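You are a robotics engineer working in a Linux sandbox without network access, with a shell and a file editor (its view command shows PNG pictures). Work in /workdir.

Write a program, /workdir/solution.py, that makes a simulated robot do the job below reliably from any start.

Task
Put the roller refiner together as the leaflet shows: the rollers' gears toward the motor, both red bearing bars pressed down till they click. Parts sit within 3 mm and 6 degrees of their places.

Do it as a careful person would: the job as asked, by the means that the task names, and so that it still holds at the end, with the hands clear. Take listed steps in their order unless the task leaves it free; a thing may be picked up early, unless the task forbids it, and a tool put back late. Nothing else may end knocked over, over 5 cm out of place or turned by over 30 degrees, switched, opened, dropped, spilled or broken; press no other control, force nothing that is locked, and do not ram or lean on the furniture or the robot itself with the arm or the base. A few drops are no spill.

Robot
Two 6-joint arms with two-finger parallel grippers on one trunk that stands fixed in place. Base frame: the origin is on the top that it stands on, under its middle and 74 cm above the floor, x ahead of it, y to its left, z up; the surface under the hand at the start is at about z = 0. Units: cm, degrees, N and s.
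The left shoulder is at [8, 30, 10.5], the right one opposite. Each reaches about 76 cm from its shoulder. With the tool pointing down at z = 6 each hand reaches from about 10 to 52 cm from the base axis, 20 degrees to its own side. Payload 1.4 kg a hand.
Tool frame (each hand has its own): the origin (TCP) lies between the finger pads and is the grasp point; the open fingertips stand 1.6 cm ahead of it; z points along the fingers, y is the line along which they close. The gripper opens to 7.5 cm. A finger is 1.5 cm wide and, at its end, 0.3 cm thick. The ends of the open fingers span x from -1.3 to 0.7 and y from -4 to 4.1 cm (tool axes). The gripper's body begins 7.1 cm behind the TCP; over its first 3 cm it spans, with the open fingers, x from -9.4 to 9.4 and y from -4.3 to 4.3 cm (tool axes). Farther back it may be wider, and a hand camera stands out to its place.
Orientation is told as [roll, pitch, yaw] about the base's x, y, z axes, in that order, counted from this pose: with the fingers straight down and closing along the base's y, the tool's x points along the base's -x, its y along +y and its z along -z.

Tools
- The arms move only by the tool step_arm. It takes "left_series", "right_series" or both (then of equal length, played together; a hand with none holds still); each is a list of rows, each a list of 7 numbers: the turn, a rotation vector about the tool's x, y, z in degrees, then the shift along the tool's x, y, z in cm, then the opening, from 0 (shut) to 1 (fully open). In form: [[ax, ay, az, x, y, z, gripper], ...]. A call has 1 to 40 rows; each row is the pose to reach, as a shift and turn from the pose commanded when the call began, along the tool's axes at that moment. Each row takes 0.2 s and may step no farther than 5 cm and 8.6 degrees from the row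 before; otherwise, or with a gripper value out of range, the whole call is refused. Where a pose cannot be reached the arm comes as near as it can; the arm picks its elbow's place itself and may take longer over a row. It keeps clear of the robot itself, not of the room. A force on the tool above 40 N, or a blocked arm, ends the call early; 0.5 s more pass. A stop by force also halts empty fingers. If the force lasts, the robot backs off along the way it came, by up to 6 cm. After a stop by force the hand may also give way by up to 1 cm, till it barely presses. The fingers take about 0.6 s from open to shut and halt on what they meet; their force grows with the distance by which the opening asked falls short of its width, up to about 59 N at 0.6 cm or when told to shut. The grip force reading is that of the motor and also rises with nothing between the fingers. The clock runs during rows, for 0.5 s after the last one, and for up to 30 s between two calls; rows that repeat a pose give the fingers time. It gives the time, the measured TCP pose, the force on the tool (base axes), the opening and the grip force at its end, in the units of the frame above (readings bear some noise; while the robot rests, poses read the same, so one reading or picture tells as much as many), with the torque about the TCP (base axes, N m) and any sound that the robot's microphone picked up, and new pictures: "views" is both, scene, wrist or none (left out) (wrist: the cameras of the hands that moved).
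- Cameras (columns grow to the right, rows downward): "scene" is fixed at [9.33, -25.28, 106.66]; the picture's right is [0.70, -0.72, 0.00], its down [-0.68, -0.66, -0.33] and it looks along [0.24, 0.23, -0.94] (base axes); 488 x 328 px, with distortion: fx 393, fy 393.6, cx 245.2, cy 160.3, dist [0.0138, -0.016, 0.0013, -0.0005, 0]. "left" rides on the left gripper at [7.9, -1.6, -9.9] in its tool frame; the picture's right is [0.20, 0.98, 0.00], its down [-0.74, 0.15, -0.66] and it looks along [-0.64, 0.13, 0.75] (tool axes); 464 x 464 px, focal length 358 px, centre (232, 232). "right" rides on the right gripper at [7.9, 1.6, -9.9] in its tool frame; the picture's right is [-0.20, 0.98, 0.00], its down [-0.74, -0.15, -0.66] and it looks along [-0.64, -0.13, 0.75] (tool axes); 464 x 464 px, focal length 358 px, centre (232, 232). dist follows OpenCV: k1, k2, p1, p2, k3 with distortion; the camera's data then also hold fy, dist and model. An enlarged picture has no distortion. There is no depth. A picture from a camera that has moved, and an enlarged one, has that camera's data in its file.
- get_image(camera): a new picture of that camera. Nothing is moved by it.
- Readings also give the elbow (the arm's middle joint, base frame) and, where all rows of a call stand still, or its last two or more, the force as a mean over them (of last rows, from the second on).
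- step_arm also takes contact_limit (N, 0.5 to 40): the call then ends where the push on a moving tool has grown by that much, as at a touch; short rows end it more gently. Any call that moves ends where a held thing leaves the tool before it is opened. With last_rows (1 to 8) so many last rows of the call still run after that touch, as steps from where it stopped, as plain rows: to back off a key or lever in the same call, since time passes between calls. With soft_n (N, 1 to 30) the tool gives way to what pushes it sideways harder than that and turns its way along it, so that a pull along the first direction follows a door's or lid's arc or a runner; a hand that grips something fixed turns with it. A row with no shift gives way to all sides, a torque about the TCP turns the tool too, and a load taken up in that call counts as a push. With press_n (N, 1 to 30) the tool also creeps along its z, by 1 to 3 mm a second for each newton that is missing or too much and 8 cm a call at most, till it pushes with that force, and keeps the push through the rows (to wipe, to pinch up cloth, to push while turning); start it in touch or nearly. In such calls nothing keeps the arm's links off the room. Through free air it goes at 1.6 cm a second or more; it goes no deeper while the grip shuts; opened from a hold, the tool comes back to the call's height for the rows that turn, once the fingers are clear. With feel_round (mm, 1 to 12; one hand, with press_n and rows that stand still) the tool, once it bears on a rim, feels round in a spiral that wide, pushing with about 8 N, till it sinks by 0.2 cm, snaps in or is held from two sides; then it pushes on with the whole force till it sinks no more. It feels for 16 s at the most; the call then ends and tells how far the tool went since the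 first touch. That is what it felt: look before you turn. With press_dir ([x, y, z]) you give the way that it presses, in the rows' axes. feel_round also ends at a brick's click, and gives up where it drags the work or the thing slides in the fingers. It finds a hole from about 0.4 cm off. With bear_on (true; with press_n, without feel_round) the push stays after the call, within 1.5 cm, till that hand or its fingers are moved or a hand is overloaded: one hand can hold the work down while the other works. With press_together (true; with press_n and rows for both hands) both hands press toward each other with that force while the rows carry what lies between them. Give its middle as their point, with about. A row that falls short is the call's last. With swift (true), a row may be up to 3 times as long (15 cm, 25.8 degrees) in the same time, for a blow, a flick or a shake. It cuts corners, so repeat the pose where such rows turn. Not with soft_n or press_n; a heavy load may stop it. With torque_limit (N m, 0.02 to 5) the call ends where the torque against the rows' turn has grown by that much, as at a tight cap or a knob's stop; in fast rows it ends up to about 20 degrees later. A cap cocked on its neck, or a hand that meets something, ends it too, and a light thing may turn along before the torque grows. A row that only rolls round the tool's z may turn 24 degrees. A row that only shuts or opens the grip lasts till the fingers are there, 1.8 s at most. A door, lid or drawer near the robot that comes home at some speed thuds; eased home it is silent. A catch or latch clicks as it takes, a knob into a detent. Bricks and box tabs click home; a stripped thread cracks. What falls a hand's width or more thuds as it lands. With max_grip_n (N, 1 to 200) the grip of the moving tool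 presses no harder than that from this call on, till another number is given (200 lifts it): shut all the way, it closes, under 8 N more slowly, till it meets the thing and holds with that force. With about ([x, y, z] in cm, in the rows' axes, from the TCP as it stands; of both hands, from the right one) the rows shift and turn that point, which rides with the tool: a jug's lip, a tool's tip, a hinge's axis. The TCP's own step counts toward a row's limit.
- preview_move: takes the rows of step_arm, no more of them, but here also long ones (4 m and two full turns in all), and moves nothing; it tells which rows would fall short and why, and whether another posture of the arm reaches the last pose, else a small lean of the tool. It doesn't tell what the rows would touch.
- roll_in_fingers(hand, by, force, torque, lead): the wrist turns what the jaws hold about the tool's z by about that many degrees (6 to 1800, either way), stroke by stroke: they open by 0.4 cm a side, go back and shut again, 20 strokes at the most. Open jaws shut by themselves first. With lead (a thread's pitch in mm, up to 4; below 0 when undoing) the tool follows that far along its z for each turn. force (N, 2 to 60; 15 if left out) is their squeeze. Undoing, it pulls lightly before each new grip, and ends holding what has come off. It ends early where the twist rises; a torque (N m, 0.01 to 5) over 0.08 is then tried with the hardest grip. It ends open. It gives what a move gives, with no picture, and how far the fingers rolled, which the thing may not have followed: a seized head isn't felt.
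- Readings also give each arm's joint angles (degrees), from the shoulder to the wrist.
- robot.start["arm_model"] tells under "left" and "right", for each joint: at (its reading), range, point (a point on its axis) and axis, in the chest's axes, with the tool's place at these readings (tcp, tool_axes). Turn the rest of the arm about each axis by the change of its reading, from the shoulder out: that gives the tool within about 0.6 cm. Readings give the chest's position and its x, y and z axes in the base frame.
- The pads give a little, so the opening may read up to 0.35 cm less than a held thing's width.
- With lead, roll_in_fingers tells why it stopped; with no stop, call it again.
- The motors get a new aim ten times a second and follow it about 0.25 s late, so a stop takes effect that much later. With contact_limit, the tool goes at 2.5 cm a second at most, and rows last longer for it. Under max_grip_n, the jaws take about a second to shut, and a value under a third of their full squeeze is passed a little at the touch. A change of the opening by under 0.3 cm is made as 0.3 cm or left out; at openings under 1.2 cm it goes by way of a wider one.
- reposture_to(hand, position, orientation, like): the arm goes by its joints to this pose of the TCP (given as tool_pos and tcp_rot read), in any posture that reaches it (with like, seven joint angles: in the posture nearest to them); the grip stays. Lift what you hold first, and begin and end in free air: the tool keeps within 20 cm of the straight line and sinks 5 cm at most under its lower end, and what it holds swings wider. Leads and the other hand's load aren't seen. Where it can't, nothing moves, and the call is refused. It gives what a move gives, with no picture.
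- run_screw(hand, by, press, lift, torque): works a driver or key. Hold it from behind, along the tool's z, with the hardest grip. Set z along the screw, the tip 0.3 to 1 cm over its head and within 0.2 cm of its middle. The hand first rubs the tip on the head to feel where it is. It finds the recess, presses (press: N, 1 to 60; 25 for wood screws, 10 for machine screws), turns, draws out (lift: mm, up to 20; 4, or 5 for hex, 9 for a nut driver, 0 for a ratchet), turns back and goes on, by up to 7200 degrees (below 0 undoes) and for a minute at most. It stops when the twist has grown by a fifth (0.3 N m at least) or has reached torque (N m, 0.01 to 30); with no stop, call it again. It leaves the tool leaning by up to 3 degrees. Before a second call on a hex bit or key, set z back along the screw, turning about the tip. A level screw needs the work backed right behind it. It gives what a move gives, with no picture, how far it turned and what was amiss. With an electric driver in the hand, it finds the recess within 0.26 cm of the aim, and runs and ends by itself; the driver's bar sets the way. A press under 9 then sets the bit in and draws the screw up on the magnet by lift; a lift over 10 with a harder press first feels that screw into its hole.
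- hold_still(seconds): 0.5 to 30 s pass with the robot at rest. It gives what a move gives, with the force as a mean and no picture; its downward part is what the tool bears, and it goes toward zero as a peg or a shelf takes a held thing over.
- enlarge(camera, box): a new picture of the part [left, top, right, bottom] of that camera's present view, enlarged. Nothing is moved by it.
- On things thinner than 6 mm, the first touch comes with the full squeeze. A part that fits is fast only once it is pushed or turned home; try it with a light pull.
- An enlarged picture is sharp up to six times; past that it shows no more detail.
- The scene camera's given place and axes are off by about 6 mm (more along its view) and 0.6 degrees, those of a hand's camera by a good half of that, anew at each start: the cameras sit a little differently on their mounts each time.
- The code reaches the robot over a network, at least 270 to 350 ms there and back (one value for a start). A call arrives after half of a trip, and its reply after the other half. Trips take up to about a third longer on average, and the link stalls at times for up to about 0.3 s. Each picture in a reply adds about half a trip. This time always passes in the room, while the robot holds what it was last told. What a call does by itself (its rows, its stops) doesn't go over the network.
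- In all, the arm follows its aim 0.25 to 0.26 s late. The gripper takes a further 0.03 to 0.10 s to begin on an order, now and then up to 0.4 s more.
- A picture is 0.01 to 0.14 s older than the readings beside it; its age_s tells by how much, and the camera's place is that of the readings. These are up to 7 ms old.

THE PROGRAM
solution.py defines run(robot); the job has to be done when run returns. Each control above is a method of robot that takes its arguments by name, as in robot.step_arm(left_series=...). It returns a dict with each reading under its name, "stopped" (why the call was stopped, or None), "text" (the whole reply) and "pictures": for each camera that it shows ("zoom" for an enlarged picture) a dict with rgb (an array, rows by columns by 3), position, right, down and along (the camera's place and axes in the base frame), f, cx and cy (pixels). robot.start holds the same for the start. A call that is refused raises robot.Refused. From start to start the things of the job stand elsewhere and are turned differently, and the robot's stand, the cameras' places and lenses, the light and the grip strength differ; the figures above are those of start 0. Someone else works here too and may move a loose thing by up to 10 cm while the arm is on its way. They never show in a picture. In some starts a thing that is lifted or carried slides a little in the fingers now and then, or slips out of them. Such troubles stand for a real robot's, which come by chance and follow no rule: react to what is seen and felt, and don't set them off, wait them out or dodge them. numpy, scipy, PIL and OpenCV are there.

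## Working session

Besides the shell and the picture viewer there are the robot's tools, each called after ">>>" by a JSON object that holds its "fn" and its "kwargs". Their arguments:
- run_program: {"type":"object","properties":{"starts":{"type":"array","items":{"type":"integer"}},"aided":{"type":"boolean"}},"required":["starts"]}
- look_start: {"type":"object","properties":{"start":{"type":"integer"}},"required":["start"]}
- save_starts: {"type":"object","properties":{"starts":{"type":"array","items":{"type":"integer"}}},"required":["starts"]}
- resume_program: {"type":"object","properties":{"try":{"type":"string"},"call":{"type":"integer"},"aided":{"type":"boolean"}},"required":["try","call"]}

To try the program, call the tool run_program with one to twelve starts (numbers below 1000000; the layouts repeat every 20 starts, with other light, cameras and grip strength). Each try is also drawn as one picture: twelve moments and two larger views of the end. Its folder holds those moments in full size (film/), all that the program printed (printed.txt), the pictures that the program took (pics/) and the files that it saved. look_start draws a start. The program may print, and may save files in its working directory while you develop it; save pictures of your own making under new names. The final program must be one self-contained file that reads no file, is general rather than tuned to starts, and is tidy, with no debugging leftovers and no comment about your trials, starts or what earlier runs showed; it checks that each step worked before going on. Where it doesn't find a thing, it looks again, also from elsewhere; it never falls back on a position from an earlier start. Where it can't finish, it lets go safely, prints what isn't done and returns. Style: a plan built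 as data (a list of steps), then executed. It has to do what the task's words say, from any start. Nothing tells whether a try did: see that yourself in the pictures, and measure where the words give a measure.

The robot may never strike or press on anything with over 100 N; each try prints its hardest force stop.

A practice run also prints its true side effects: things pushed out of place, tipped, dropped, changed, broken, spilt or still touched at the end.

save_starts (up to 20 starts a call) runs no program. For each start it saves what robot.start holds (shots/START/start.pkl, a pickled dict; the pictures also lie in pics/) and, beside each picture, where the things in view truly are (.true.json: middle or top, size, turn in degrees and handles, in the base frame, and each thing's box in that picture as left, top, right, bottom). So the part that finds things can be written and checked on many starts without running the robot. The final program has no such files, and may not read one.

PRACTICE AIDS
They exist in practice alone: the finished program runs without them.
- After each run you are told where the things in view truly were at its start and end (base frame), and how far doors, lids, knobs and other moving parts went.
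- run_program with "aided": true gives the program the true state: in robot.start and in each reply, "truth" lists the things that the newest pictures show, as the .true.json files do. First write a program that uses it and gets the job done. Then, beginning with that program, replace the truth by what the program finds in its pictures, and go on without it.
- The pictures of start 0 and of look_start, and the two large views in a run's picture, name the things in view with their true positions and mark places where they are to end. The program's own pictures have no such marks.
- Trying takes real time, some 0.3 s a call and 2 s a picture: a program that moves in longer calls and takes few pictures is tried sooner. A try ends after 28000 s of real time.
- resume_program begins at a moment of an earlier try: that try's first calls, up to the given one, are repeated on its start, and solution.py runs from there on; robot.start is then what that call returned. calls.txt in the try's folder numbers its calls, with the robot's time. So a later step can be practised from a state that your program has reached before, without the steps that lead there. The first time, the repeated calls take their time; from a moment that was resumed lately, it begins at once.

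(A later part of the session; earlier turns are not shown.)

```bash
cd /workdir && cat dev/src/70_planner.py dev/src/90_plan.py
```

```text
# ---------------------------------------------------------- choosing grips

CLEAR_HEIGHT, MEETING_BACK, HAND_OVER_COST, SET_DOWN_COST = 13.5, 6.0, 8, 50


def back_off(tool):
    """The tool's pose when it has backed out along its own axis, clear of what lies about."""
    distance = (CLEAR_HEIGHT - tool[..., Z, 3]) / np.maximum(-tool[..., Z, Z], 0.5)
    return tool @ shift(z=-np.clip(distance, 2.5, 7.5))


def openings(grip):
    return np.unique(np.clip(grip.width + np.array([0.8, 1.4, 2.4]), 1.3, FULL_OPENING))[::-1]


def cost_of_room(degrees):
    return np.where(degrees > 1.5, (np.maximum(12 - degrees, 0) / 7) ** 2, np.inf)


def cost_of_gap(gap):
    return (max(0.8 - gap, 0) / 0.3) ** 2 if gap > 0.05 else np.inf


@dataclass
class Stance:
    """How a hand stands at a site: which of the part's alike poses it takes, and how wide it opens."""
    cost: float = np.inf
    pose: np.ndarray = None
    opening: float = 0.0


class Site:
    """A pose of a part, at which a hand is to take it up or set it down, straight up or down."""

    def __init__(self, cell, part, T):
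        self.cell, self.shape = cell, part.kind.shape
        self.poses, self.obstacles = T @ part.kind.alike, cell.obstacles(part)
        on_refiner = ENVELOPE.distance(carry(inv(cell.refiner) @ T, self.shape.points)).min() < 0
        clear = BOARD_TOP + PIN_TOP + 1.2 if on_refiner else LOOSE_TOP + 1.2
        self.lift = max(clear - carry(T, self.shape.corners)[:, Z].min(), 2)
        self.stance = functools.cache(self.stance)

    def postures(self, arm, tools):
        return arm.solve(np.array([tools, back_off(tools), shift(z=self.lift) @ tools]))

    def strain(self, arm, grip):
        """For each alike pose, what the arm's limits, a lean, a grazing view and reaching over the part cost."""
        tools = self.poses @ grip.tool
        postures, sight_line = self.postures(arm, tools), tools[:, :3, :3] @ unit(arm.mount[:3, 3])
        lean, slant = np.degrees(np.arccos(np.clip([-tools[:, Z, Z], sight_line[:, Z]], -1, 1)))
        beyond = np.maximum(arm.side * (self.poses - tools)[:, Y, 3] - 4, 0)
        return (cost_of_room(slack(postures).min(0)) + (lean / 50) ** 2 + (np.maximum(slant - 55, 0) / 20) ** 2
                + beyond / 3 + self.cell.dislike(arm, postures[0]))

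    def stance(self, arm, grip):
        best, strain = Stance(), self.strain(arm, grip)
        for k in np.argsort(strain):
            if strain[k] >= best.cost:
                break
            tool = self.poses[k] @ grip.tool
            gap = clearance(hand(tool, grip.width), self.obstacles, 0.8)
            if strain[k] + cost_of_gap(gap) >= best.cost:
                continue
            for height in (1.5, self.lift / 2, self.lift):
                gap = clearance(hand(shift(z=height) @ tool, grip.width), self.obstacles, gap)
            gap = min(gap, self.cell.gaps(arm, self.postures(arm, tool), only_links=True).min() / 2)
            way_in = between(tool, back_off(tool), [0, 0.15, 0.5, 1])
            for opening in openings(grip):
                if strain[k] + cost_of_gap(gap) >= best.cost:
                    break
                hands = [solid for T in way_in for solid in hand(T, opening)]
                least = clearance(hands, self.obstacles + [(self.shape, self.poses[k])], gap)
                if strain[k] + cost_of_gap(least) < best.cost:
                    best = Stance(strain[k] + cost_of_gap(least), self.poses[k], opening)
        return best

    def options(self, arm, grips):
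        """The grips that work here, as (cost, grip), the best first."""
        costs = [(grip.cost + self.stance(arm, grip).cost, grip) for grip in grips]
        return sorted((entry for entry in costs if entry[0] < np.inf), key=lambda entry: entry[0])


def seat_site(cell, part, seat):
    return Site(cell, part, shift(z=0.2) @ cell.refiner @ seat)


def free_site(cell, arm):
    """A free spot on the table or the board for an arm's load, near where both arms reach; or None."""
    part, shape, scenery = arm.load, arm.load.kind.shape, cell.scenery()
    spots = cell.random.uniform((12, -45, 0), (38, 45, 360), (1500, 3))
    for (x, y, yaw), (rest, _) in itertools.product(sorted(spots, key=lambda s: norm(s[:2] - (17, 0))), part.kind.rests):
        T = shift(x, y, -carry(rest, shape.corners)[:, Z].min()) @ spin(Z, yaw) @ rest
        if BOARD.distance(carry(inv(cell.refiner) @ T, shape.points)).min() < 0.5:
            T = shift(z=BOARD_TOP) @ T
        if clearance([(shape, T)], scenery[:1] + scenery[2:], 3) >= 3 and clearance([(shape, T)], scenery[1:2]) > 0.2:
            site = Site(cell, part, T)
            if site.stance(arm, arm.hold).cost < 12:
                return site
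    return None


@dataclass
class Meeting:
    """Where the giving arm holds a part out, and how the other takes it."""
    cost: float = np.inf
    posture: np.ndarray = None
    grip: Grip = None
    tool: np.ndarray = None


@functools.cache
def meeting_postures(cell, arm):
    """Postures in which an arm can hold a part out in front of the trunk, and what they cost."""
    count = 40000
    tools = pose(Rotation.random(count, cell.random).as_matrix(),
                 cell.random.uniform((15, -16, 14), (32, 16, 26), (count, 3)))
    postures = arm.solve(np.array([tools, tools @ shift(z=-MEETING_BACK)]))
    room = slack(postures).min(0)
    keep = np.flatnonzero(room > 5)
    keep = keep[np.minimum(*(cell.gaps(arm, q[keep]).min(1) for q in postures)) > 3]
    return postures[0, keep], cost_of_room(room[keep]) + tools[keep, Z, 3] / 20


def plan_meeting(cell, giver, hold, kind, options):
    """The best hand-over from a hold to one of the other arm's (cost, grip) options."""
    taker, best = cell.other(giver), Meeting()
    postures, posture_costs = meeting_postures(cell, giver)
    posture_costs = posture_costs + cell.dislike(giver, postures)
    held_out = giver.tool(postures) @ inv(hold.tool)
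    backs = shift(z=-np.array([0, 1.5, 3.5, MEETING_BACK]))
    for (cost, grip), alike in itertools.product(options, kind.alike):
        if cost + 1.5 >= best.cost:
            break
        tool = alike @ grip.tool
        taking = [solid for T in tool @ backs for solid in hand(T, openings(grip)[0])]
        leaving = [solid for T in hold.tool @ backs for solid in hand(T, openings(hold)[0])]
        gap = clearance(hand(tool, grip.width), leaving, 2)
        cost += cost_of_gap(clearance(hand(hold.tool, hold.width), taking, gap) / 2.5) if gap > 0.3 else np.inf
        if cost + 1 >= best.cost:
            continue
        reached = taker.solve(held_out @ tool @ backs[[0, -1], None])
        costs = cost + posture_costs + cost_of_room(slack(reached).min(0))
        for k in np.argsort(costs)[:40]:
            if costs[k] >= best.cost:
                break
            (a, a_radii), (b, b_radii) = giver.balls(postures[k]), taker.balls(reached[0, k])
            spans = cdist(a, b) - a_radii[:, None] - b_radii
            if min(spans[:LINK_BALLS].min(), spans[:, :LINK_BALLS].min(), cell.gaps(taker, reached[:, k]).min()) > 3:
                best = Meeting(costs[k], postures[k], grip, tool)
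    return best


@dataclass
class Pick:
    cost: float = np.inf
    part: Part = None
    arm: Arm = None
    grip: Grip = None
    site: Site = None


def plan_pick(cell, part, seat):
    """The arm and grip with which to pick a part up: to seat it, else to pass it on, else to lay it elsewhere."""
    kind, lying, site, best = part.kind, Site(cell, part, part.pose), seat_site(cell, part, seat), Pick()
    easy = any(lying.stance(arm, grip).cost < 3 for arm in cell.arms for grip in kind.grips)
    choice = kind.grips if easy else kind.grips + kind.more_grips
    pairs = [(grip.cost, arm, grip) for arm in cell.arms for grip in choice]
    bounds = [cost + lying.strain(arm, grip).min() + site.strain(arm, grip).min() for cost, arm, grip in pairs]
    for k in np.argsort(bounds):
        cost, arm, grip = pairs[k]
        if bounds[k] < best.cost and cost + site.stance(arm, grip).cost < best.cost:
            cost += site.stance(arm, grip).cost + lying.stance(arm, grip).cost
            if cost < best.cost:
                best = Pick(cost, part, arm, grip, lying)
    if best.cost > HAND_OVER_COST + 3:
        picks = [(cost + HAND_OVER_COST, arm, grip) for arm in cell.arms for cost, grip in lying.options(arm, choice)]
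        for cost, arm, grip in sorted(picks, key=lambda entry: entry[0]):
            if cost + 2 < best.cost:
                options = site.options(cell.other(arm), kind.grips)
                cost += min(plan_meeting(cell, arm, grip, kind, options).cost, SET_DOWN_COST)
                if cost < best.cost:
                    best = Pick(cost, part, arm, grip, lying)
    return best


def clear_hands(cell):
    for arm in cell.arms:
        cell.park(arm)


# -------------------------------------------------------------------- plan

ACROSS = spin(Z, 90)
BACK_BAR, FRONT_BAR = (shift(x=x, z=WALL_TOP) @ ACROSS for x in (WALL_X, -WALL_X))
PLAN = [
    ("look over the table", survey, ()),
    ("set the pan between the walls", fit_part, (PAN, shift(z=1.3) @ ACROSS)),
    ("lay a roller into the slots on the chute's side", fit_part, (ROLLER, shift(y=-SLOT_PITCH, z=5.6))),
    ("lay a roller into the middle slots", fit_part, (ROLLER, shift(z=5.6))),
    ("lay a roller into the last slots", fit_part, (ROLLER, shift(y=SLOT_PITCH, z=5.6))),
    ("set a bar on the motor's wall", fit_part, (BAR, BACK_BAR)),
    ("press that bar till it clicks", click_bar, (BACK_BAR,)),
    ("set a bar on the front wall", fit_part, (BAR, FRONT_BAR)),
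    ("press that bar till it clicks", click_bar, (FRONT_BAR,)),
    ("set the hopper on the tall pins", fit_part, (HOPPER, shift(y=SLOT_PITCH / 2, z=7.75) @ ACROSS)),
    ("set the chute on the low pins", fit_part, (CHUTE, shift(y=-9.2, z=4.6) @ inv(ACROSS))),
    ("take the hands away", clear_hands, ()),
]
ATTEMPTS = 16


def carry_out(cell, action, arguments):
    """Does a step, trying again after each setback; tells whether it is done."""
    for attempt in range(ATTEMPTS):
        try:
            if attempt:
                recover(cell)
            action(cell, *arguments)
            return True
        except (Setback, cell.robot.Refused) as setback:
            print("  setback:", setback)
    return False


def run(robot):
    cell = Cell(robot)
    for k, (text, action, arguments) in enumerate(PLAN):
        print("Step:", text)
        if not carry_out(cell, action, arguments):
            for action in (recover, set_down, clear_hands):
                carry_out(cell, action, ())
            print("Not done:", "; ".join(step[0] for step in PLAN[k:]))
            return
    print("The refiner is put together.")
```

```bash
cd /workdir && cat dev/src/80_skills.py
```

```text
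# ------------------------------------------------------------------ skills

HOVER = 2.6
SEARCH = [(0, 0), (0, 0), (0.2, 0), (-0.2, 0), (0, 0.2), (0, -0.2)]
CLICK_FORCES = (20, 27, 33)


def close_in(cell, arm, part, T, grip):
    """Steers an open hand onto a part by its camera, from where it stands backed off, and shuts it."""
    arm.way_out, lying, views, others = arm.tool(), part.pose is not None, [], cell.scenery(part)
    for tolerance in (0.25, 0.1):
        views.append(cell.picture(arm))
        views[-1].give *= 0.4
        fit = sight_part(views, part, T, others)
        distance, angle = apart(T, fit.pose, grip.tool[:3, 3])
        if fit.worth < (FAINT if distance < 0.7 else LIKELY):
            lose(part, T)
            raise Setback(f"the {part.kind.name} isn't where it was")
        T = fit.pose
        if lying:
            part.pose = T
            if distance > 1.2 or angle > 8:
                raise Setback(f"the {part.kind.name} lies a little differently")
        arm.settle(T @ grip.tool @ shift(z=-HOVER), tolerance)
    arm.approach(T @ grip.tool)
    opening, hold = arm.jaws, centred(inv(T) @ arm.tool(), grip)
    arm.set_jaws(0)
    view = cell.picture(arm)
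    fit = refit([view], part.kind.shape, [view.tool @ inv(hold)], others, hold)
    if not arm.grips(grip.width) or fit.worth < FAINT:
        arm.set_jaws(opening)
        raise Setback(f"the fingers didn't close on the {part.kind.name} as they should")
    arm.load, arm.hold = part, Grip(inv(fit.pose) @ view.tool, grip.width)
    part.pose, part.seat, part.tries = None, None, 0


def centred(hold, grip):
    """A hold after the pads have pulled the part into their middle and in line with them."""
    off = inv(grip.tool) @ hold
    return grip.tool @ shift(off[X, 3], 0, off[Z, 3]) @ spin(Y, turn_of(off)[Y])


def check_hold(cell, arm):
    """Looks whether the load has slid in the fingers."""
    view, part = cell.picture(arm), arm.load
    if not arm.grips(arm.hold.width):
        raise Setback(f"the {part.kind.name} has slipped")
    shape, hold, others = part.kind.shape, arm.hold.tool, cell.scenery()
    fit = refit([view], shape, [view.tool @ inv(hold)] + slid([view], shape, hold, others), others, hold)
    if fit.worth > FAINT:
        arm.hold = Grip(inv(fit.pose) @ view.tool, arm.hold.width)


def pick_up(cell, pick):
    part, arm, grip, stance = pick.part, pick.arm, pick.grip, pick.site.stance(pick.arm, pick.grip)
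    cell.park(cell.other(arm))
    arm.jaws, part.pose = stance.opening, stance.pose
    with cell.risking(arm, arm.solve(part.pose @ grip.tool)):
        cell.travel(arm, arm.solve(back_off(part.pose @ grip.tool)))
        close_in(cell, arm, part, part.pose, grip)
    arm.way_out = shift(z=pick.site.lift) @ arm.tool()
    arm.withdraw()
    check_hold(cell, arm)


def hand_over(cell, giver, meeting):
    """Passes a part to the other hand."""
    part, taker, grip = giver.load, cell.other(giver), Grip(meeting.tool, meeting.grip.width)
    cell.park(taker)
    with cell.risking(giver, meeting.posture):
        cell.travel(giver, meeting.posture)
        check_hold(cell, giver)
        T, taker.jaws = giver.tool() @ inv(giver.hold.tool), openings(grip)[0]
        cell.travel(taker, taker.solve(T @ grip.tool @ shift(z=-MEETING_BACK)))
        close_in(cell, taker, part, T, grip)
    giver.load, giver.way_out, taker.way_out = None, giver.tool() @ shift(z=-MEETING_BACK), None
    giver.relax()
    giver.set_jaws(openings(giver.hold)[0])
    giver.withdraw()
    cell.park(giver)
    check_hold(cell, taker)


class Insertion:
    """Lowers a held part onto its seat, gate by gate, as the cameras of both arms see it."""

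    def __init__(self, cell, arm, site):
        self.cell, self.arm, self.part, self.kind, self.lift = cell, arm, arm.load, arm.load.kind, site.lift
        self.stance, self.hold = site.stance(arm, arm.hold), arm.hold.tool
        self.seat, self.eyes, self.worth = shift(z=-0.2) @ self.stance.pose, [arm], np.inf

    def tool_at(self, height, aside=(0, 0)):
        return shift(*aside, height) @ self.seat @ self.hold

    def measure(self):
        """The part's pose. The hold is reckoned from it, which takes in what the arm reads wrongly."""
        cell, arm = self.cell, self.arm
        views = anchored(cell, map(cell.picture, self.eyes))
        T, own, before = arm.tool() @ inv(self.hold), views[0], arm.hold
        fit = gauge(cell, self.part, views, [T, own.tool @ inv(before.tool)], before.tool)
        if fit.worth < 0.8 * self.worth:
            guesses = slid(views, self.kind.shape, before.tool, cell.scenery())[::-1]
            fit = gauge(cell, self.part, views, [fit.pose] + guesses, before.tool)
        if fit.worth < FAINT:
            if self.worth == np.inf:
                raise Setback(f"the {self.kind.name} isn't seen well over the refiner")
            return T
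        self.hold, self.worth = inv(fit.pose) @ arm.tool(), fit.worth
        arm.hold = Grip(inv(fit.seen[own]) @ own.tool, before.width)
        if (np.array(apart(before.tool, arm.hold.tool)) > (1, 7)).any():
            raise Setback(f"the {self.kind.name} has slid in the fingers")
        return fit.pose

    def offsets(self, tool):
        """How far the part's corners are from where a pose of the tool would have them."""
        corners = carry(inv(self.hold), self.kind.shape.corners)
        return carry(self.arm.tool(), corners) - carry(tool, corners)

    def line_up(self, height, aside):
        for _ in range(3):
            self.measure()
            off = np.abs(self.offsets(self.tool_at(height, aside)) * (1, 1, 0.4)).max()
            if off > 0.1:
                self.arm.settle(self.tool_at(height, aside), 0.06)
            if off < 0.4:
                return

    def lower(self, high, low, aside):
        """Lines the part up and goes down in short steps; tells whether nothing held it up."""
        self.line_up(high, aside)
        self.arm.way_out = self.tool_at(self.lift)
        for height in np.linspace(high, low, int((high - low) / 1.1) + 2)[1:]:
            self.arm.approach(self.tool_at(height, aside))
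            if self.offsets(self.tool_at(height))[:, Z].max() > 0.5:
                return False
        return True

    def pass_gate(self, high, low):
        """Gets from one height to the next; where the part is held up, tries a little to the side."""
        for aside in SEARCH:
            if self.lower(high, low, aside):
                return
            self.arm.approach(self.tool_at(high))
        raise Setback(f"the {self.kind.name} doesn't go in")

    def land(self, high):
        """Sets the part down from the last gate; where it drifts off the middle, tries against the drift."""
        for aside in SEARCH:
            for share in (0.6, 0.7, 0.8, 1):
                self.lower(high, -0.3, aside)
                T = self.measure()
                beside, above, _ = seat_error(self.kind, T, self.seat)
                if is_in(self.kind, T, self.seat) and beside < share * self.kind.play[0]:
                    return
                self.arm.approach(self.tool_at(high))
                if above > self.kind.play[1]:
                    break
                aside = aside - 0.6 * np.clip((T - self.seat)[:2, 3], -0.3, 0.3)
        raise Setback(f"the {self.kind.name} doesn't go in")

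    def run(self):
        cell, arm, gates = self.cell, self.arm, self.kind.gates
        cell.park(cell.other(arm))
        cell.travel(arm, arm.solve(self.tool_at(self.lift)))
        arm.settle(self.tool_at(self.lift), 0.3)
        way = [self.tool_at(gates[0]), self.tool_at(self.lift), self.tool_at(0), back_off(self.tool_at(0))]
        self.eyes += cell.watch(arm, np.array(way), self.kind.shape, shift(z=gates[0]) @ self.seat)
        for high, low in zip((self.lift, *gates), gates):
            self.pass_gate(high, low)
        self.land(gates[-1])


def let_go(arm, T, opening):
    """Leaves the load at the pose where it rests, and backs out."""
    arm.load.pose, arm.load, arm.way_out = T, None, back_off(arm.tool())
    arm.relax()
    arm.set_jaws(opening)
    arm.withdraw()


def set_down(cell):
    """Lays what a hand holds on a free spot."""
    arm = cell.holder()
    if arm:
        site = free_site(cell, arm)
        if site is None:
            raise Setback(f"there is no free spot for the {arm.load.kind.name}")
        stance = site.stance(arm, arm.hold)
        cell.park(cell.other(arm))
        arm.way_out = None
        cell.travel(arm, arm.solve(shift(z=site.lift) @ stance.pose @ arm.hold.tool))
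        check_hold(cell, arm)
        arm.way_out = arm.tool()
        arm.approach(shift(z=-0.2) @ stance.pose @ arm.hold.tool)
        let_go(arm, stance.pose, stance.opening)


def recover(cell):
    """Brings the arms into free air, and notes a part that has left the fingers."""
    for arm in cell.arms:
        if arm.load and arm.opening < max(arm.hold.width - 0.45, 0.08):
            lose(arm.load, arm.tool() @ inv(arm.hold.tool))
            arm.load = None
        arm.relax()
        if not arm.load and arm.jaws == 0:
            arm.set_jaws(arm.opening + 1.5)
        arm.withdraw()
        arm.resync(arm.q)


def fetch(cell, parts, seat):
    """Picks up the one of some parts that is easiest to bring to a seat."""
    pick = min((plan_pick(cell, part, seat) for part in parts), key=lambda pick: pick.cost)
    if pick.arm is None:
        for part in parts:
            lose(part, part.pose)
        raise Setback(f"there is no way to grip the {parts[0].kind.name}")
    pick_up(cell, pick)


def seat_load(cell, seat):
    """Sets the held part into its seat, with the other hand if that one does it better."""
    arm = cell.holder()
    part, site, meeting = arm.load, seat_site(cell, arm.load, seat), Meeting()
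    if site.stance(arm, arm.hold).cost > HAND_OVER_COST + 12:
        meeting = plan_meeting(cell, arm, arm.hold, part.kind, site.options(cell.other(arm), part.kind.grips))
    if meeting.cost < site.stance(arm, arm.hold).cost:
        hand_over(cell, arm, meeting)
        arm = cell.other(arm)
    part.tries += 1
    if site.stance(arm, arm.hold).pose is None or part.tries > 3:
        set_down(cell)
        raise Setback(f"the {part.kind.name} needs a new grip")
    insertion = Insertion(cell, arm, site)
    with cell.risking(arm, arm.solve(insertion.tool_at(0))):
        insertion.run()
    let_go(arm, insertion.seat, insertion.stance.opening)
    if not sits(cell, part, seat, insertion.eyes):
        raise Setback(f"the {part.kind.name} doesn't sit right")


def fit_part(cell, kind, seat):
    """Gets a part of that kind into a seat, unless one is there already."""
    if cell.seated(seat):
        return
    if not cell.holder():
        parts = [part for part in cell.parts if part.kind is kind and part.seat is None]
        for part in parts:
            find(cell, part)
        parts = [part for part in parts if part.pose is not None]
        for part in parts:
            if (seat_error(kind, part.pose, cell.refiner @ seat) < (1, 1, 10)).all() and sits(cell, part, seat):
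                return
        if not parts or any(part.pose is None for part in parts):
            raise Setback(f"the {kind.name} isn't to be seen")
        fetch(cell, parts, seat)
    seat_load(cell, seat)


def press(cell, arm, tool):
    """Presses down with shut fingertips from a pose just over something, harder each time, till it clicks."""
    clicks, arm.jaws = arm.clicks, 0
    cell.park(cell.other(arm))
    cell.travel(arm, arm.solve(back_off(tool)))
    arm.way_out = arm.tool()
    arm.settle(shift(z=0.5) @ tool, 0.2)
    tool = arm.tool() @ inv(anchored(cell, [cell.picture(arm)])[0].tool) @ tool
    arm.settle(shift(z=0.3) @ tool, 0.1)
    arm.approach(shift(z=-0.7) @ tool)
    arm.relax()
    for force in CLICK_FORCES:
        if arm.clicks == clicks:
            arm.push(force)
    arm.withdraw()
    return arm.clicks > clicks


def click_bar(cell, seat):
    """Presses on the middle of a bar. It may have clicked already as it was set in."""
    fit_part(cell, BAR, seat)
    bar = cell.seated(seat)
    site = Site(cell, bar, bar.pose)
    options = [(cost, arm, grip) for arm in cell.arms for cost, grip in site.options(arm, PRESSES)]
    if not options:
        raise Setback("there is no way to press the bar")
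    _, arm, grip = min(options, key=lambda option: option[0])
    tool = site.stance(arm, grip).pose @ grip.tool
    with cell.risking(arm, arm.solve(tool)):
        if not press(cell, arm, tool):
            bars = sum(part.kind is BAR and part.seat is not None for part in cell.parts)
            if not sits(cell, bar, seat, [arm]) or sum(arm.clicks for arm in cell.arms) < bars:
                raise Setback("the bar hasn't clicked")
```

```bash
cd /workdir && cat dev/src/65_survey.py dev/src/30_arm.py
```

```text
# ---------------------------------------------------------- finding things

SURE, LIKELY, FAINT = 10, 5.5, 4


def survey(cell):
    """Calibrates the cameras and arms on the refiner, and finds the leaflet and the parts."""
    cell.refiner = None
    for arm in cell.arms:
        arm.resync(arm.solve(shift(z=2) @ arm.tool()))
        cell.park(arm)
    views = cell.scan(work_area(), 2)
    guesses = find_board(views)
    target = np.mean([carry(T, [REFINER.middle])[0] for T in guesses], axis=0)
    close = [view for arm in cell.arms[::-1] for view in cell.look_at(arm, target, (24, 36), 5)]
    views += close
    for arm in cell.arms:
        calibrate_mount(arm, [view for view in views if view.arm is arm])
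    for reach in (70, 20):
        for view in close:
            view.update()
        fits, guess = max((([sight_refiner(view, T, reach) for view in close], T) for T in guesses),
                          key=lambda entry: sum(fit.score for fit in entry[0]))
        sightings = [(view, inv(view.camera) @ fit.pose) for view, fit in zip(close, fits) if fit.score > 0.25]
        if min(sum(view.arm is arm for view, _ in sightings) for arm in cell.arms) < 3:
            raise Setback("the refiner isn't seen well")
        guesses = [calibrate(cell.arms, sightings, guess)]
    for view in views:
        view.update()
    cell.refiner, foot = guesses[0], find_leaflet(views, guesses[0])
    cell.leaflet = (BACKDROP, cell.refiner @ shift(x=18.5)) if foot is None else (LEAFLET, foot)
    cell.parts = [Part(kind) for kind in (ROLLER, ROLLER, ROLLER, BAR, BAR, HOPPER, PAN, CHUTE)]
    for part in cell.parts:
        part.pose = spot(cell, part, views)


def nearest_first(cell, point):
    return cell.arms if point[Y] > 0 else cell.arms[::-1]


def places_for(cell, part, views):
    """Where a part may lie, each with the height that it would rest at: as it last did, on the table, on top."""
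    kind, others = part.kind, cell.scenery(part)[2:]
    if part.last is not None:
        yield carry(part.last, [kind.patch])[0], carry(part.last, kind.shape.corners)[:, Z].min()
    table = grid((-4, cell.refiner[X, 3] + 25), (-72, 54), 0.5, 3.5 if kind is ROLLER else 1.8)
    on_top = grid(*(cell.refiner[:2, 3:] + (-16, 16)), 0.5, WALL_TOP + 2)
    for area, floor, count in ((table, 0.7, 8), (on_top, WALL_TOP + 0.7, 2)):
        for place in itertools.islice(patches(kind, views, area, others), count):
            yield place, floor


def spot(cell, part, views):
    """The pose of a part, or None. Where the views leave a doubt, a closer look decides."""
    kind, others, doubtful = part.kind, cell.scenery(part), []
    for place, floor in places_for(cell, part, views):
        fit = recognise(kind, place, floor, views, others)
        if fit.worth > SURE:
            return fit.pose
        if fit.worth > FAINT / 2:
            doubtful.append((fit, floor))
    for fit, floor in sorted(doubtful, key=lambda entry: -entry[0].worth)[:3]:
        place = carry(fit.pose, [kind.patch])[0]
        close = next(filter(None, (cell.look_at(arm, place, (22, 30), 2) for arm in nearest_first(cell, place))), [])
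        fit = recognise(kind, place, floor, views + close, others)
        if fit.worth > LIKELY:
            return fit.pose
    return None


def find(cell, part):
    """Looks for a lost part round where it last was, and then everywhere."""
    area = work_area()
    near = [] if part.last is None else [area[norm(area[:, :2] - part.last[:2, 3], axis=1) < 15]]
    for points in near + [area]:
        if part.pose is None and len(points):
            part.pose = spot(cell, part, cell.scan(points, 2))


def lose(part, T):
    part.pose, part.seat, part.last = None, None, T


def sight_part(views, part, T, others):
    """The fit of a part that the last of some close views should show about at a pose."""
    turns = pose(p=T[:3, 3]) @ spin(Z, np.array([0, -5, 5])) @ pose(T[:3, :3])
    fit = sight(views[-1], part.kind.shape, turns, 30, leeway(2, 0.3), others)
    if len(views) > 1:
        both = max((track(views, part.kind.shape, guess, leeway(2, 0.3), others) for guess in (T, fit.pose)),
                   key=lambda fit: fit.worth)
        return both if both.score > 0.7 * fit.score else fit
    return fit


def pinched(view, shape, T):
    """From 0 to 1: how well both pads of the view's hand touch a part at a pose."""
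    pads = box([0], (-view.opening / 2, view.opening / 2), np.linspace(-1, TIP, 10))
    gap = shape.distance(carry(inv(T) @ view.tool, pads)).reshape(2, -1).min(1).max()
    return np.clip(2 - gap / 0.4, 0.1, 1)


def refit(views, shape, guesses, others, hold=None):
    """Fits a part near the first guess; a looser fit counts only where the views clearly favour it.

    With a hold, the first view's hand has the part, which is the less likely the farther it has slid.
    """
    near = track(views, shape, guesses[0], leeway(0.8, 0.12), others, 6)
    loose = [track(views, shape, T, leeway(2.5, 0.35), others, 14) for T in guesses]
    for fit in [near] + loose:
        if hold is not None and fit.seen:
            T = fit.seen[views[0]]
            slide = norm(carry(views[0].tool @ inv(hold), shape.corners) - carry(T, shape.corners), axis=1)
            fit.credit = pinched(views[0], shape, T) / (1 + 0.15 * slide.mean() ** 2)
    far = max(loose, key=lambda fit: fit.worth)
    return far if far.worth > near.worth + 0.5 else near


def slid(views, shape, hold, others):
    """The poses that best suit a part, had it slid between the pads of the first view's hand."""
    pad = shift(z=TIP - PAD)
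    x, z, pitch = box(np.linspace(-1.4, 1.4, 5), np.linspace(-0.7, 2.1, 5), np.arange(-24, 25, 4)).T
    poses = views[0].tool @ pad @ spin(Y, pitch) @ shift(x, 0, z) @ inv(hold @ pad)
    return search(views, shape, [T for T in poses if pinched(views[0], shape, T) > 0.5], 12, others, 4)


def seat_error(kind, T, seat):
    """How far a pose is beside and off the height of a seat, and the angle to the nearest alike pose."""
    error = np.subtract(*carry(np.array([T, seat]), [kind.shape.middle])[:, 0])
    return np.array([norm(error[:2]), abs(error[Z]), apart(seat @ kind.alike, T)[1].min()])


def is_in(kind, T, seat):
    return (seat_error(kind, T, seat) < (*kind.play, 4.5)).all()


def anchored(cell, views):
    """The views, with their cameras placed by the refiner as surely as they show it."""
    views, loads = list(views), [load for arm in cell.arms for load in arm.solids()[4:]]
    for view in views:
        view.give, view.pivot = leeway(0.5, 0.25), carry(cell.refiner, [REFINER.middle])[0]
        fit = sight(view, REFINER, [cell.refiner], 14, view.give, cell.lying() + loads)
        if fit.worth > LIKELY:
            view.place(cell.refiner @ inv(fit.pose) @ view.camera)
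            view.give = np.linalg.cholesky(fit.doubt @ fit.doubt.T + leeway(0.05, 0.025) ** 2)
    return views


def gauge(cell, part, views, guesses, hold=None):
    """The fit of a part on or over the refiner. Depth is unsure, so poses along each view are tried too."""
    fit = Fit(guesses[0])
    for view in views[:2] + views[:1]:
        ray = unit(guesses[-1][:3, 3] - view.camera[:3, 3])
        guesses = guesses + [shift(*depth * ray) @ guesses[-1] for depth in (-0.5, 0.5)]
        fit, before = refit(views, part.kind.shape, guesses, cell.scenery(part), hold), fit
        if fit.worth < before.worth + 0.3:
            return max(fit, before, key=lambda fit: fit.worth)
        guesses = [fit.pose]
    return fit


def sits(cell, part, seat, eyes=()):
    """Whether a part that lies about at a seat is in it. Where there is a doubt, more views decide."""
    goal, views = cell.refiner @ seat, anchored(cell, map(cell.picture, eyes))
    middle = carry(goal, [part.kind.shape.middle])[0]
    for arm in [None] + nearest_first(cell, middle):
        if arm:
            views += anchored(cell, cell.look_at(arm, middle, (20, 28), 2))
        fit = gauge(cell, part, views, [part.pose])
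        if len(views) > 1 and fit.worth > FAINT and is_in(part.kind, fit.pose, goal):
            part.pose, part.seat = goal, seat
            return True
    lose(part, goal)
    if fit.worth > LIKELY:
        part.pose = fit.pose
    return False

# -------------------------------------------------------------------- arms

DOWN = np.diag([-1.0, 1, -1])
LOW = np.array([-145, -55, 25, -87, -75, -117.0])
HIGH = np.array([145, 110, 160, 87, 75, 117.0])
HOME = np.array([0, 24.4, 75.9, 79.7, 0, 0])
# For each joint: how far friction keeps it from its aim, a dying shake that
# frees it, and its stiffness in N cm for each degree.
FRICTION = np.array([0.2, 0.6, 0.33, 0.28, 0.27, 0.22])
SHAKE = np.outer((-1) ** np.arange(10) * np.linspace(1, 0.1, 10), [0.4, 0.9, 0.6, 0.5, 0.5, 0.4])
STIFFNESS = np.radians([8000, 8000, 8000, 1000, 1000, 1000])
UPPER_ARM, FOREARM, WRIST, HAND = 26.4, (-6, 24.5), 7.405, (4.4, 0, 16.635)
LINKS = [(Z, (0, 0, 0)), (Y, (2, 0, 0)), (Y, (0, 0, UPPER_ARM)),
         (Y, (FOREARM[0], 0, FOREARM[1])), (X, (0, 0, WRIST)), (Z, (0, 0, 0))]
AXES = np.eye(3)[[axis for axis, _ in LINKS]]

# Balls that cover an arm: (frame, centre, radius). Frame 6 is the tool's; the
# finger's balls ride on the pad.
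BALLS = ([(1, (0, 0, z), 5) for z in (7, 13.5, 20, 26.4)]
         + [(2, (-6, 0, z), 4.5) for z in (4, 11, 18, 24.5)]
         + [(3, (0, 0, 4), 4), (3, (-6, 0, WRIST), 4.7), (5, (0, 0, 1), 3.5), (5, (0, 0, 5.5), 3.5)]
         + [(6, (x, y, -7.6), 2.9) for x in (-6.8, -2) for y in (-2.4, 2.4)]
         + [(6, (-8.5, 0, -9.5), 2.3), (6, (0, 0, -11.3), 1.8), (6, (3.7, 0, -11), 2.2)]
         + [(6, (8.4, y, -10.5), 2.2) for y in (-1.7, 1.7)])
FINGER_BALLS = [((0, 0.15, 0.8), 0.9), ((-1, 0.4, -1.2), 1.8), ((-1.2, 0.9, -4), 2),
                ((-3.8, 0.9, -4), 2), ((-1, 1.4, -6), 2), ((-4.4, 1.4, -6), 2), ((-7.8, 1.4, -6), 2)]


def frames(q):
    """The frames of the six links and the tool, from the arm's first axis."""
    T, result = np.eye(4), []
    for k, (axis, offset) in enumerate(LINKS):
        T = T @ shift(*offset) @ spin(axis, q[..., k])
        result.append(T)
    return np.stack(result + [T @ shift(*HAND)], axis=-3)


def joints(T):
    """The joint angles for tool poses; NaN where the arm is too short."""
    wrist = carry(T, [np.negative(HAND)])[..., 0, :]
    q1 = np.degrees(np.arctan2(wrist[..., Y], wrist[..., X]))
    local = spin(Z, -q1) @ T
    q5 = np.degrees(np.arcsin(np.clip(-local[..., Y, Z], -1, 1)))
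    pitch = np.arctan2(local[..., X, Z], local[..., Z, Z]) % (2 * np.pi)
    rest = spin(X, -q5) @ spin(Y, -np.degrees(pitch)) @ local
    q6 = np.degrees(np.arctan2(rest[..., Y, X], rest[..., X, X]))
    out = np.hypot(wrist[..., X], wrist[..., Y]) - 2 - WRIST * np.sin(pitch)
    up = wrist[..., Z] - WRIST * np.cos(pitch)
    lower = np.hypot(*FOREARM)
    cosine = (out ** 2 + up ** 2 - UPPER_ARM ** 2 - lower ** 2) / (2 * UPPER_ARM * lower)
    bend = np.arccos(np.where(np.abs(cosine) <= 1, cosine, np.nan))
    q2 = np.degrees(np.arctan2(out, up)
                    - np.arctan2(lower * np.sin(bend), UPPER_ARM + lower * np.cos(bend)))
    q3 = np.degrees(bend - np.arctan2(*FOREARM))
    return np.stack([q1, q2, q3, np.degrees(pitch) - q2 - q3, q5, q6], axis=-1)


def slack(q):
    """Degrees to the nearest joint limit, or to postures in which the arm would flip over."""
    pitch = np.radians(np.cumsum(q[..., 1:4], axis=-1))
    radius = 2 + np.sin(pitch) @ (UPPER_ARM, FOREARM[1], WRIST) + FOREARM[0] * np.cos(pitch[..., 1])
    return np.nan_to_num(np.minimum(np.minimum(q - LOW, HIGH - q).min(-1), 3 * (radius - 10)), nan=-99)


def camera_pose(picture):
    axes = np.c_[picture["right"], picture["down"], picture["along"]]
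    return pose(Rotation.from_matrix(axes).as_matrix(), picture["position"])


class Arm:
    """One arm. Joint angles are as the motors read them; poses are as they truly are."""

    def __init__(self, robot, name):
        self.robot, self.name = robot, name
        self.side = 1 if name == "left" else -1
        self.base = shift(6, 30 * self.side, 10.5)
        self.set_errors(np.zeros(6), np.zeros(3))
        self.load, self.hold, self.jaws, self.clicks = None, None, FULL_OPENING, 0
        self.take(robot.start)
        self.aim, self.goal, self.sag, self.way_out = self.read, self.q, np.zeros(6), None
        self.told_mount = inv(self.read) @ camera_pose(robot.start["pictures"][name])
        self.mount = self.told_mount

    def set_errors(self, offset, rest):
        """Joint offsets. The readings hide what they do to the tool's place at home, but for a rest."""
        self.offset = offset
        self.base_error = rest + (frames(HOME) - frames(HOME + offset))[-1, :3, 3]

    def take(self, reply):
        R = Rotation.from_euler("xyz", reply[self.name + "_tcp_rot"], degrees=True).as_matrix()
        self.read = pose(R @ DOWN, reply[self.name + "_tool_pos"])
        self.opening = reply[self.name + "_opening"]
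        self.force = np.array(reply[self.name + "_wrist_force"])

    @property
    def q(self):
        return joints(inv(self.base) @ self.read)

    def frames(self, q):
        return shift(*self.base_error) @ self.base @ frames(q + self.offset)

    def tool(self, q=None):
        return self.frames(self.q if q is None else q)[..., -1, :, :]

    def solve(self, T):
        return joints(inv(shift(*self.base_error) @ self.base) @ T) - self.offset

    def balls(self, q, opening=None):
        """Centres (for each posture) and radii of balls that cover the arm and its load."""
        half = (self.opening if opening is None else opening) / 2
        balls = BALLS + [(6, (x, side * (y + half), z), r)
                         for (x, y, z), r in FINGER_BALLS for side in (-1, 1)]
        if self.load:
            balls += [(6, p, 0.7) for p in carry(inv(self.hold.tool), self.load.kind.shape.spaced(1.5))]
        index, centres, radii = map(np.array, zip(*balls))
        T = self.frames(q)[..., index, :, :]
        return (T[..., :3, :3] @ centres[..., None])[..., 0] + T[..., :3, 3], radii

    def bearing(self, postures, point, force):
        """How far past postures the joints must aim for a point of the tool to bear down with a force."""
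        links = self.frames(postures)
        levers = carry(links[..., -1, :, :], [point]) - links[..., :-1, :3, 3]
        axes = (links[..., :-1, :3, :3] @ AXES[..., None])[..., 0]
        return (np.cross(levers, (0, 0, -force)) * axes).sum(-1) / STIFFNESS

    def aims(self, postures):
        """What to command for postures, so that the soft joints bear the load there."""
        if self.load:
            middle = carry(inv(self.hold.tool), [self.load.kind.shape.middle])[0]
            postures = postures + self.bearing(postures, middle, -self.load.kind.weight)
        return self.base @ frames(postures + self.sag)[..., -1, :, :]

    def resync(self, q):
        """Gives the arm an absolute aim, so that the rows count from a known pose."""
        self.aim, self.goal = self.aims(q), q
        angles = Rotation.from_matrix(self.aim[:3, :3] @ DOWN).as_euler("xyz", degrees=True)
        self.take(self.robot.reposture_to(hand=self.name, position=self.aim[:3, 3].tolist(),
                                          orientation=angles.tolist()))

    def follow(self, postures):
        """Commands one posture for each row; raises Setback where the arm was stopped."""
        self.send(self.aims(np.array(postures)))

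    def send(self, aims):
        before = np.concatenate([[self.aim], aims[:-1]])
        counts = np.int32(np.max(np.array(apart(before, aims)) / [[4.5], [7.5]], axis=0)) + 1
        aims = np.concatenate([between(A, B, np.arange(1, n + 1) / n) for A, B, n in zip(before, aims, counts)])
        for first in range(0, len(aims), 40):
            steps = inv(self.aim) @ aims[first:first + 40]
            rows = np.c_[turn_of(steps), steps[:, :3, 3], np.full(len(steps), self.jaws / FULL_OPENING)]
            reply = self.robot.step_arm(views="none", **{self.name + "_series": rows.tolist()})
            self.take(reply)
            self.clicks += any(line.startswith("heard") and ("snap" in line or "click" in line)
                               for line in reply["text"].splitlines())
            if reply["stopped"] or "out of reach" in reply["text"]:
                self.aim, self.goal = self.read, self.q
                raise Setback(f"the {self.name} arm was stopped: {reply['stopped'] or 'out of reach'}")
            self.aim = aims[first:first + 40][-1]

    def sweep(self, waypoints, speed=3.0):
        """Goes through postures on straight lines in joint space, easing in and out."""
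        waypoints = np.vstack([self.goal, waypoints])
        dense = np.vstack([np.linspace(a, b, 60) for a, b in zip(waypoints, waypoints[1:])])
        tools = frames(dense)[:, -1]
        distance, angle = apart(tools[:-1], tools[1:])
        travelled = np.r_[0, np.cumsum(np.maximum(distance, angle / 2.2))]
        marks = [0.0]
        while marks[-1] < travelled[-1]:
            marks.append(marks[-1] + min(speed, 0.7 + 0.6 * min(marks[-1], travelled[-1] - marks[-1])))
        self.goal = waypoints[-1]
        self.follow(np.stack([np.interp(marks[1:] or marks, travelled, q) for q in dense.T], axis=1))

    def approach(self, T, step=0.4):
        """Goes straight to a pose, leading each joint by what its friction takes."""
        start = self.tool(self.goal)
        distance, angle = apart(start, T)
        count = int(max(distance, angle / 3) / step) + 2
        path = self.solve(between(start, T, np.linspace(0, 1, count + 1)))
        if slack(path).min() < -2:
            raise Setback(f"the {self.name} arm doesn't reach there")
        self.goal = path[-1]
        self.follow(path[1:] + FRICTION * np.clip((path[-1] - path[0]) / 0.15, -1, 1))

    def settle(self, T, tolerance):
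        """Brings the tool to a pose in free air, and learns how far the joints sag there."""
        self.approach(T, 0.6)
        for gain in (0.9, 0.7, 0.5, 0.4, 0.4):
            self.follow(self.goal + SHAKE)
            self.sag += gain * np.clip(self.goal - self.q, -4 * gain, 4 * gain)
            distance, angle = apart(self.tool(), T)
            if norm((self.tool() - T)[:2, 3]) < tolerance and max(distance, angle / 3) < 2 * tolerance:
                return
            if gain < 0.7 and distance > 0.5 + tolerance:
                raise Setback(f"the {self.name} arm falls short")

    def relax(self):
        """Aims at where the arm is, so that it no longer pushes on anything."""
        self.sag, self.goal = np.zeros(6), self.q
        self.follow([self.goal] * 2)

    def push(self, force):
        """Builds up a downward force at the fingertips, and lets off again."""
        share = np.r_[np.minimum(np.arange(1, 16) / 12, 1), np.linspace(0.8, 0, 5)]
        self.follow(self.goal + np.outer(share, self.bearing(self.goal, (0, 0, TIP), force)))

    def withdraw(self):
        """Leaves a tight place by the way that was noted on going in, as far as the joints allow."""
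        if self.way_out is not None:
            way = between(self.tool(self.goal), self.way_out, np.linspace(0, 1, 11))
            self.approach(way[np.cumprod(slack(self.solve(way[1:])) > -1).sum()], 0.8)
            self.way_out = None

    def set_jaws(self, opening):
        self.jaws = float(np.clip(opening, 0, FULL_OPENING))
        self.send(np.array([self.aim] * 3))

    def grips(self, width):
        """Whether the shut fingers stand as they would on something of that width."""
        return max(width - 0.45, 0.08) < self.opening < width + 0.35

    def solids(self):
        """The (shape, pose) list of the hand and its load."""
        load = [(self.load.kind.shape, self.tool() @ inv(self.hold.tool))] if self.load else []
        return hand(self.tool(), self.opening) + load
```

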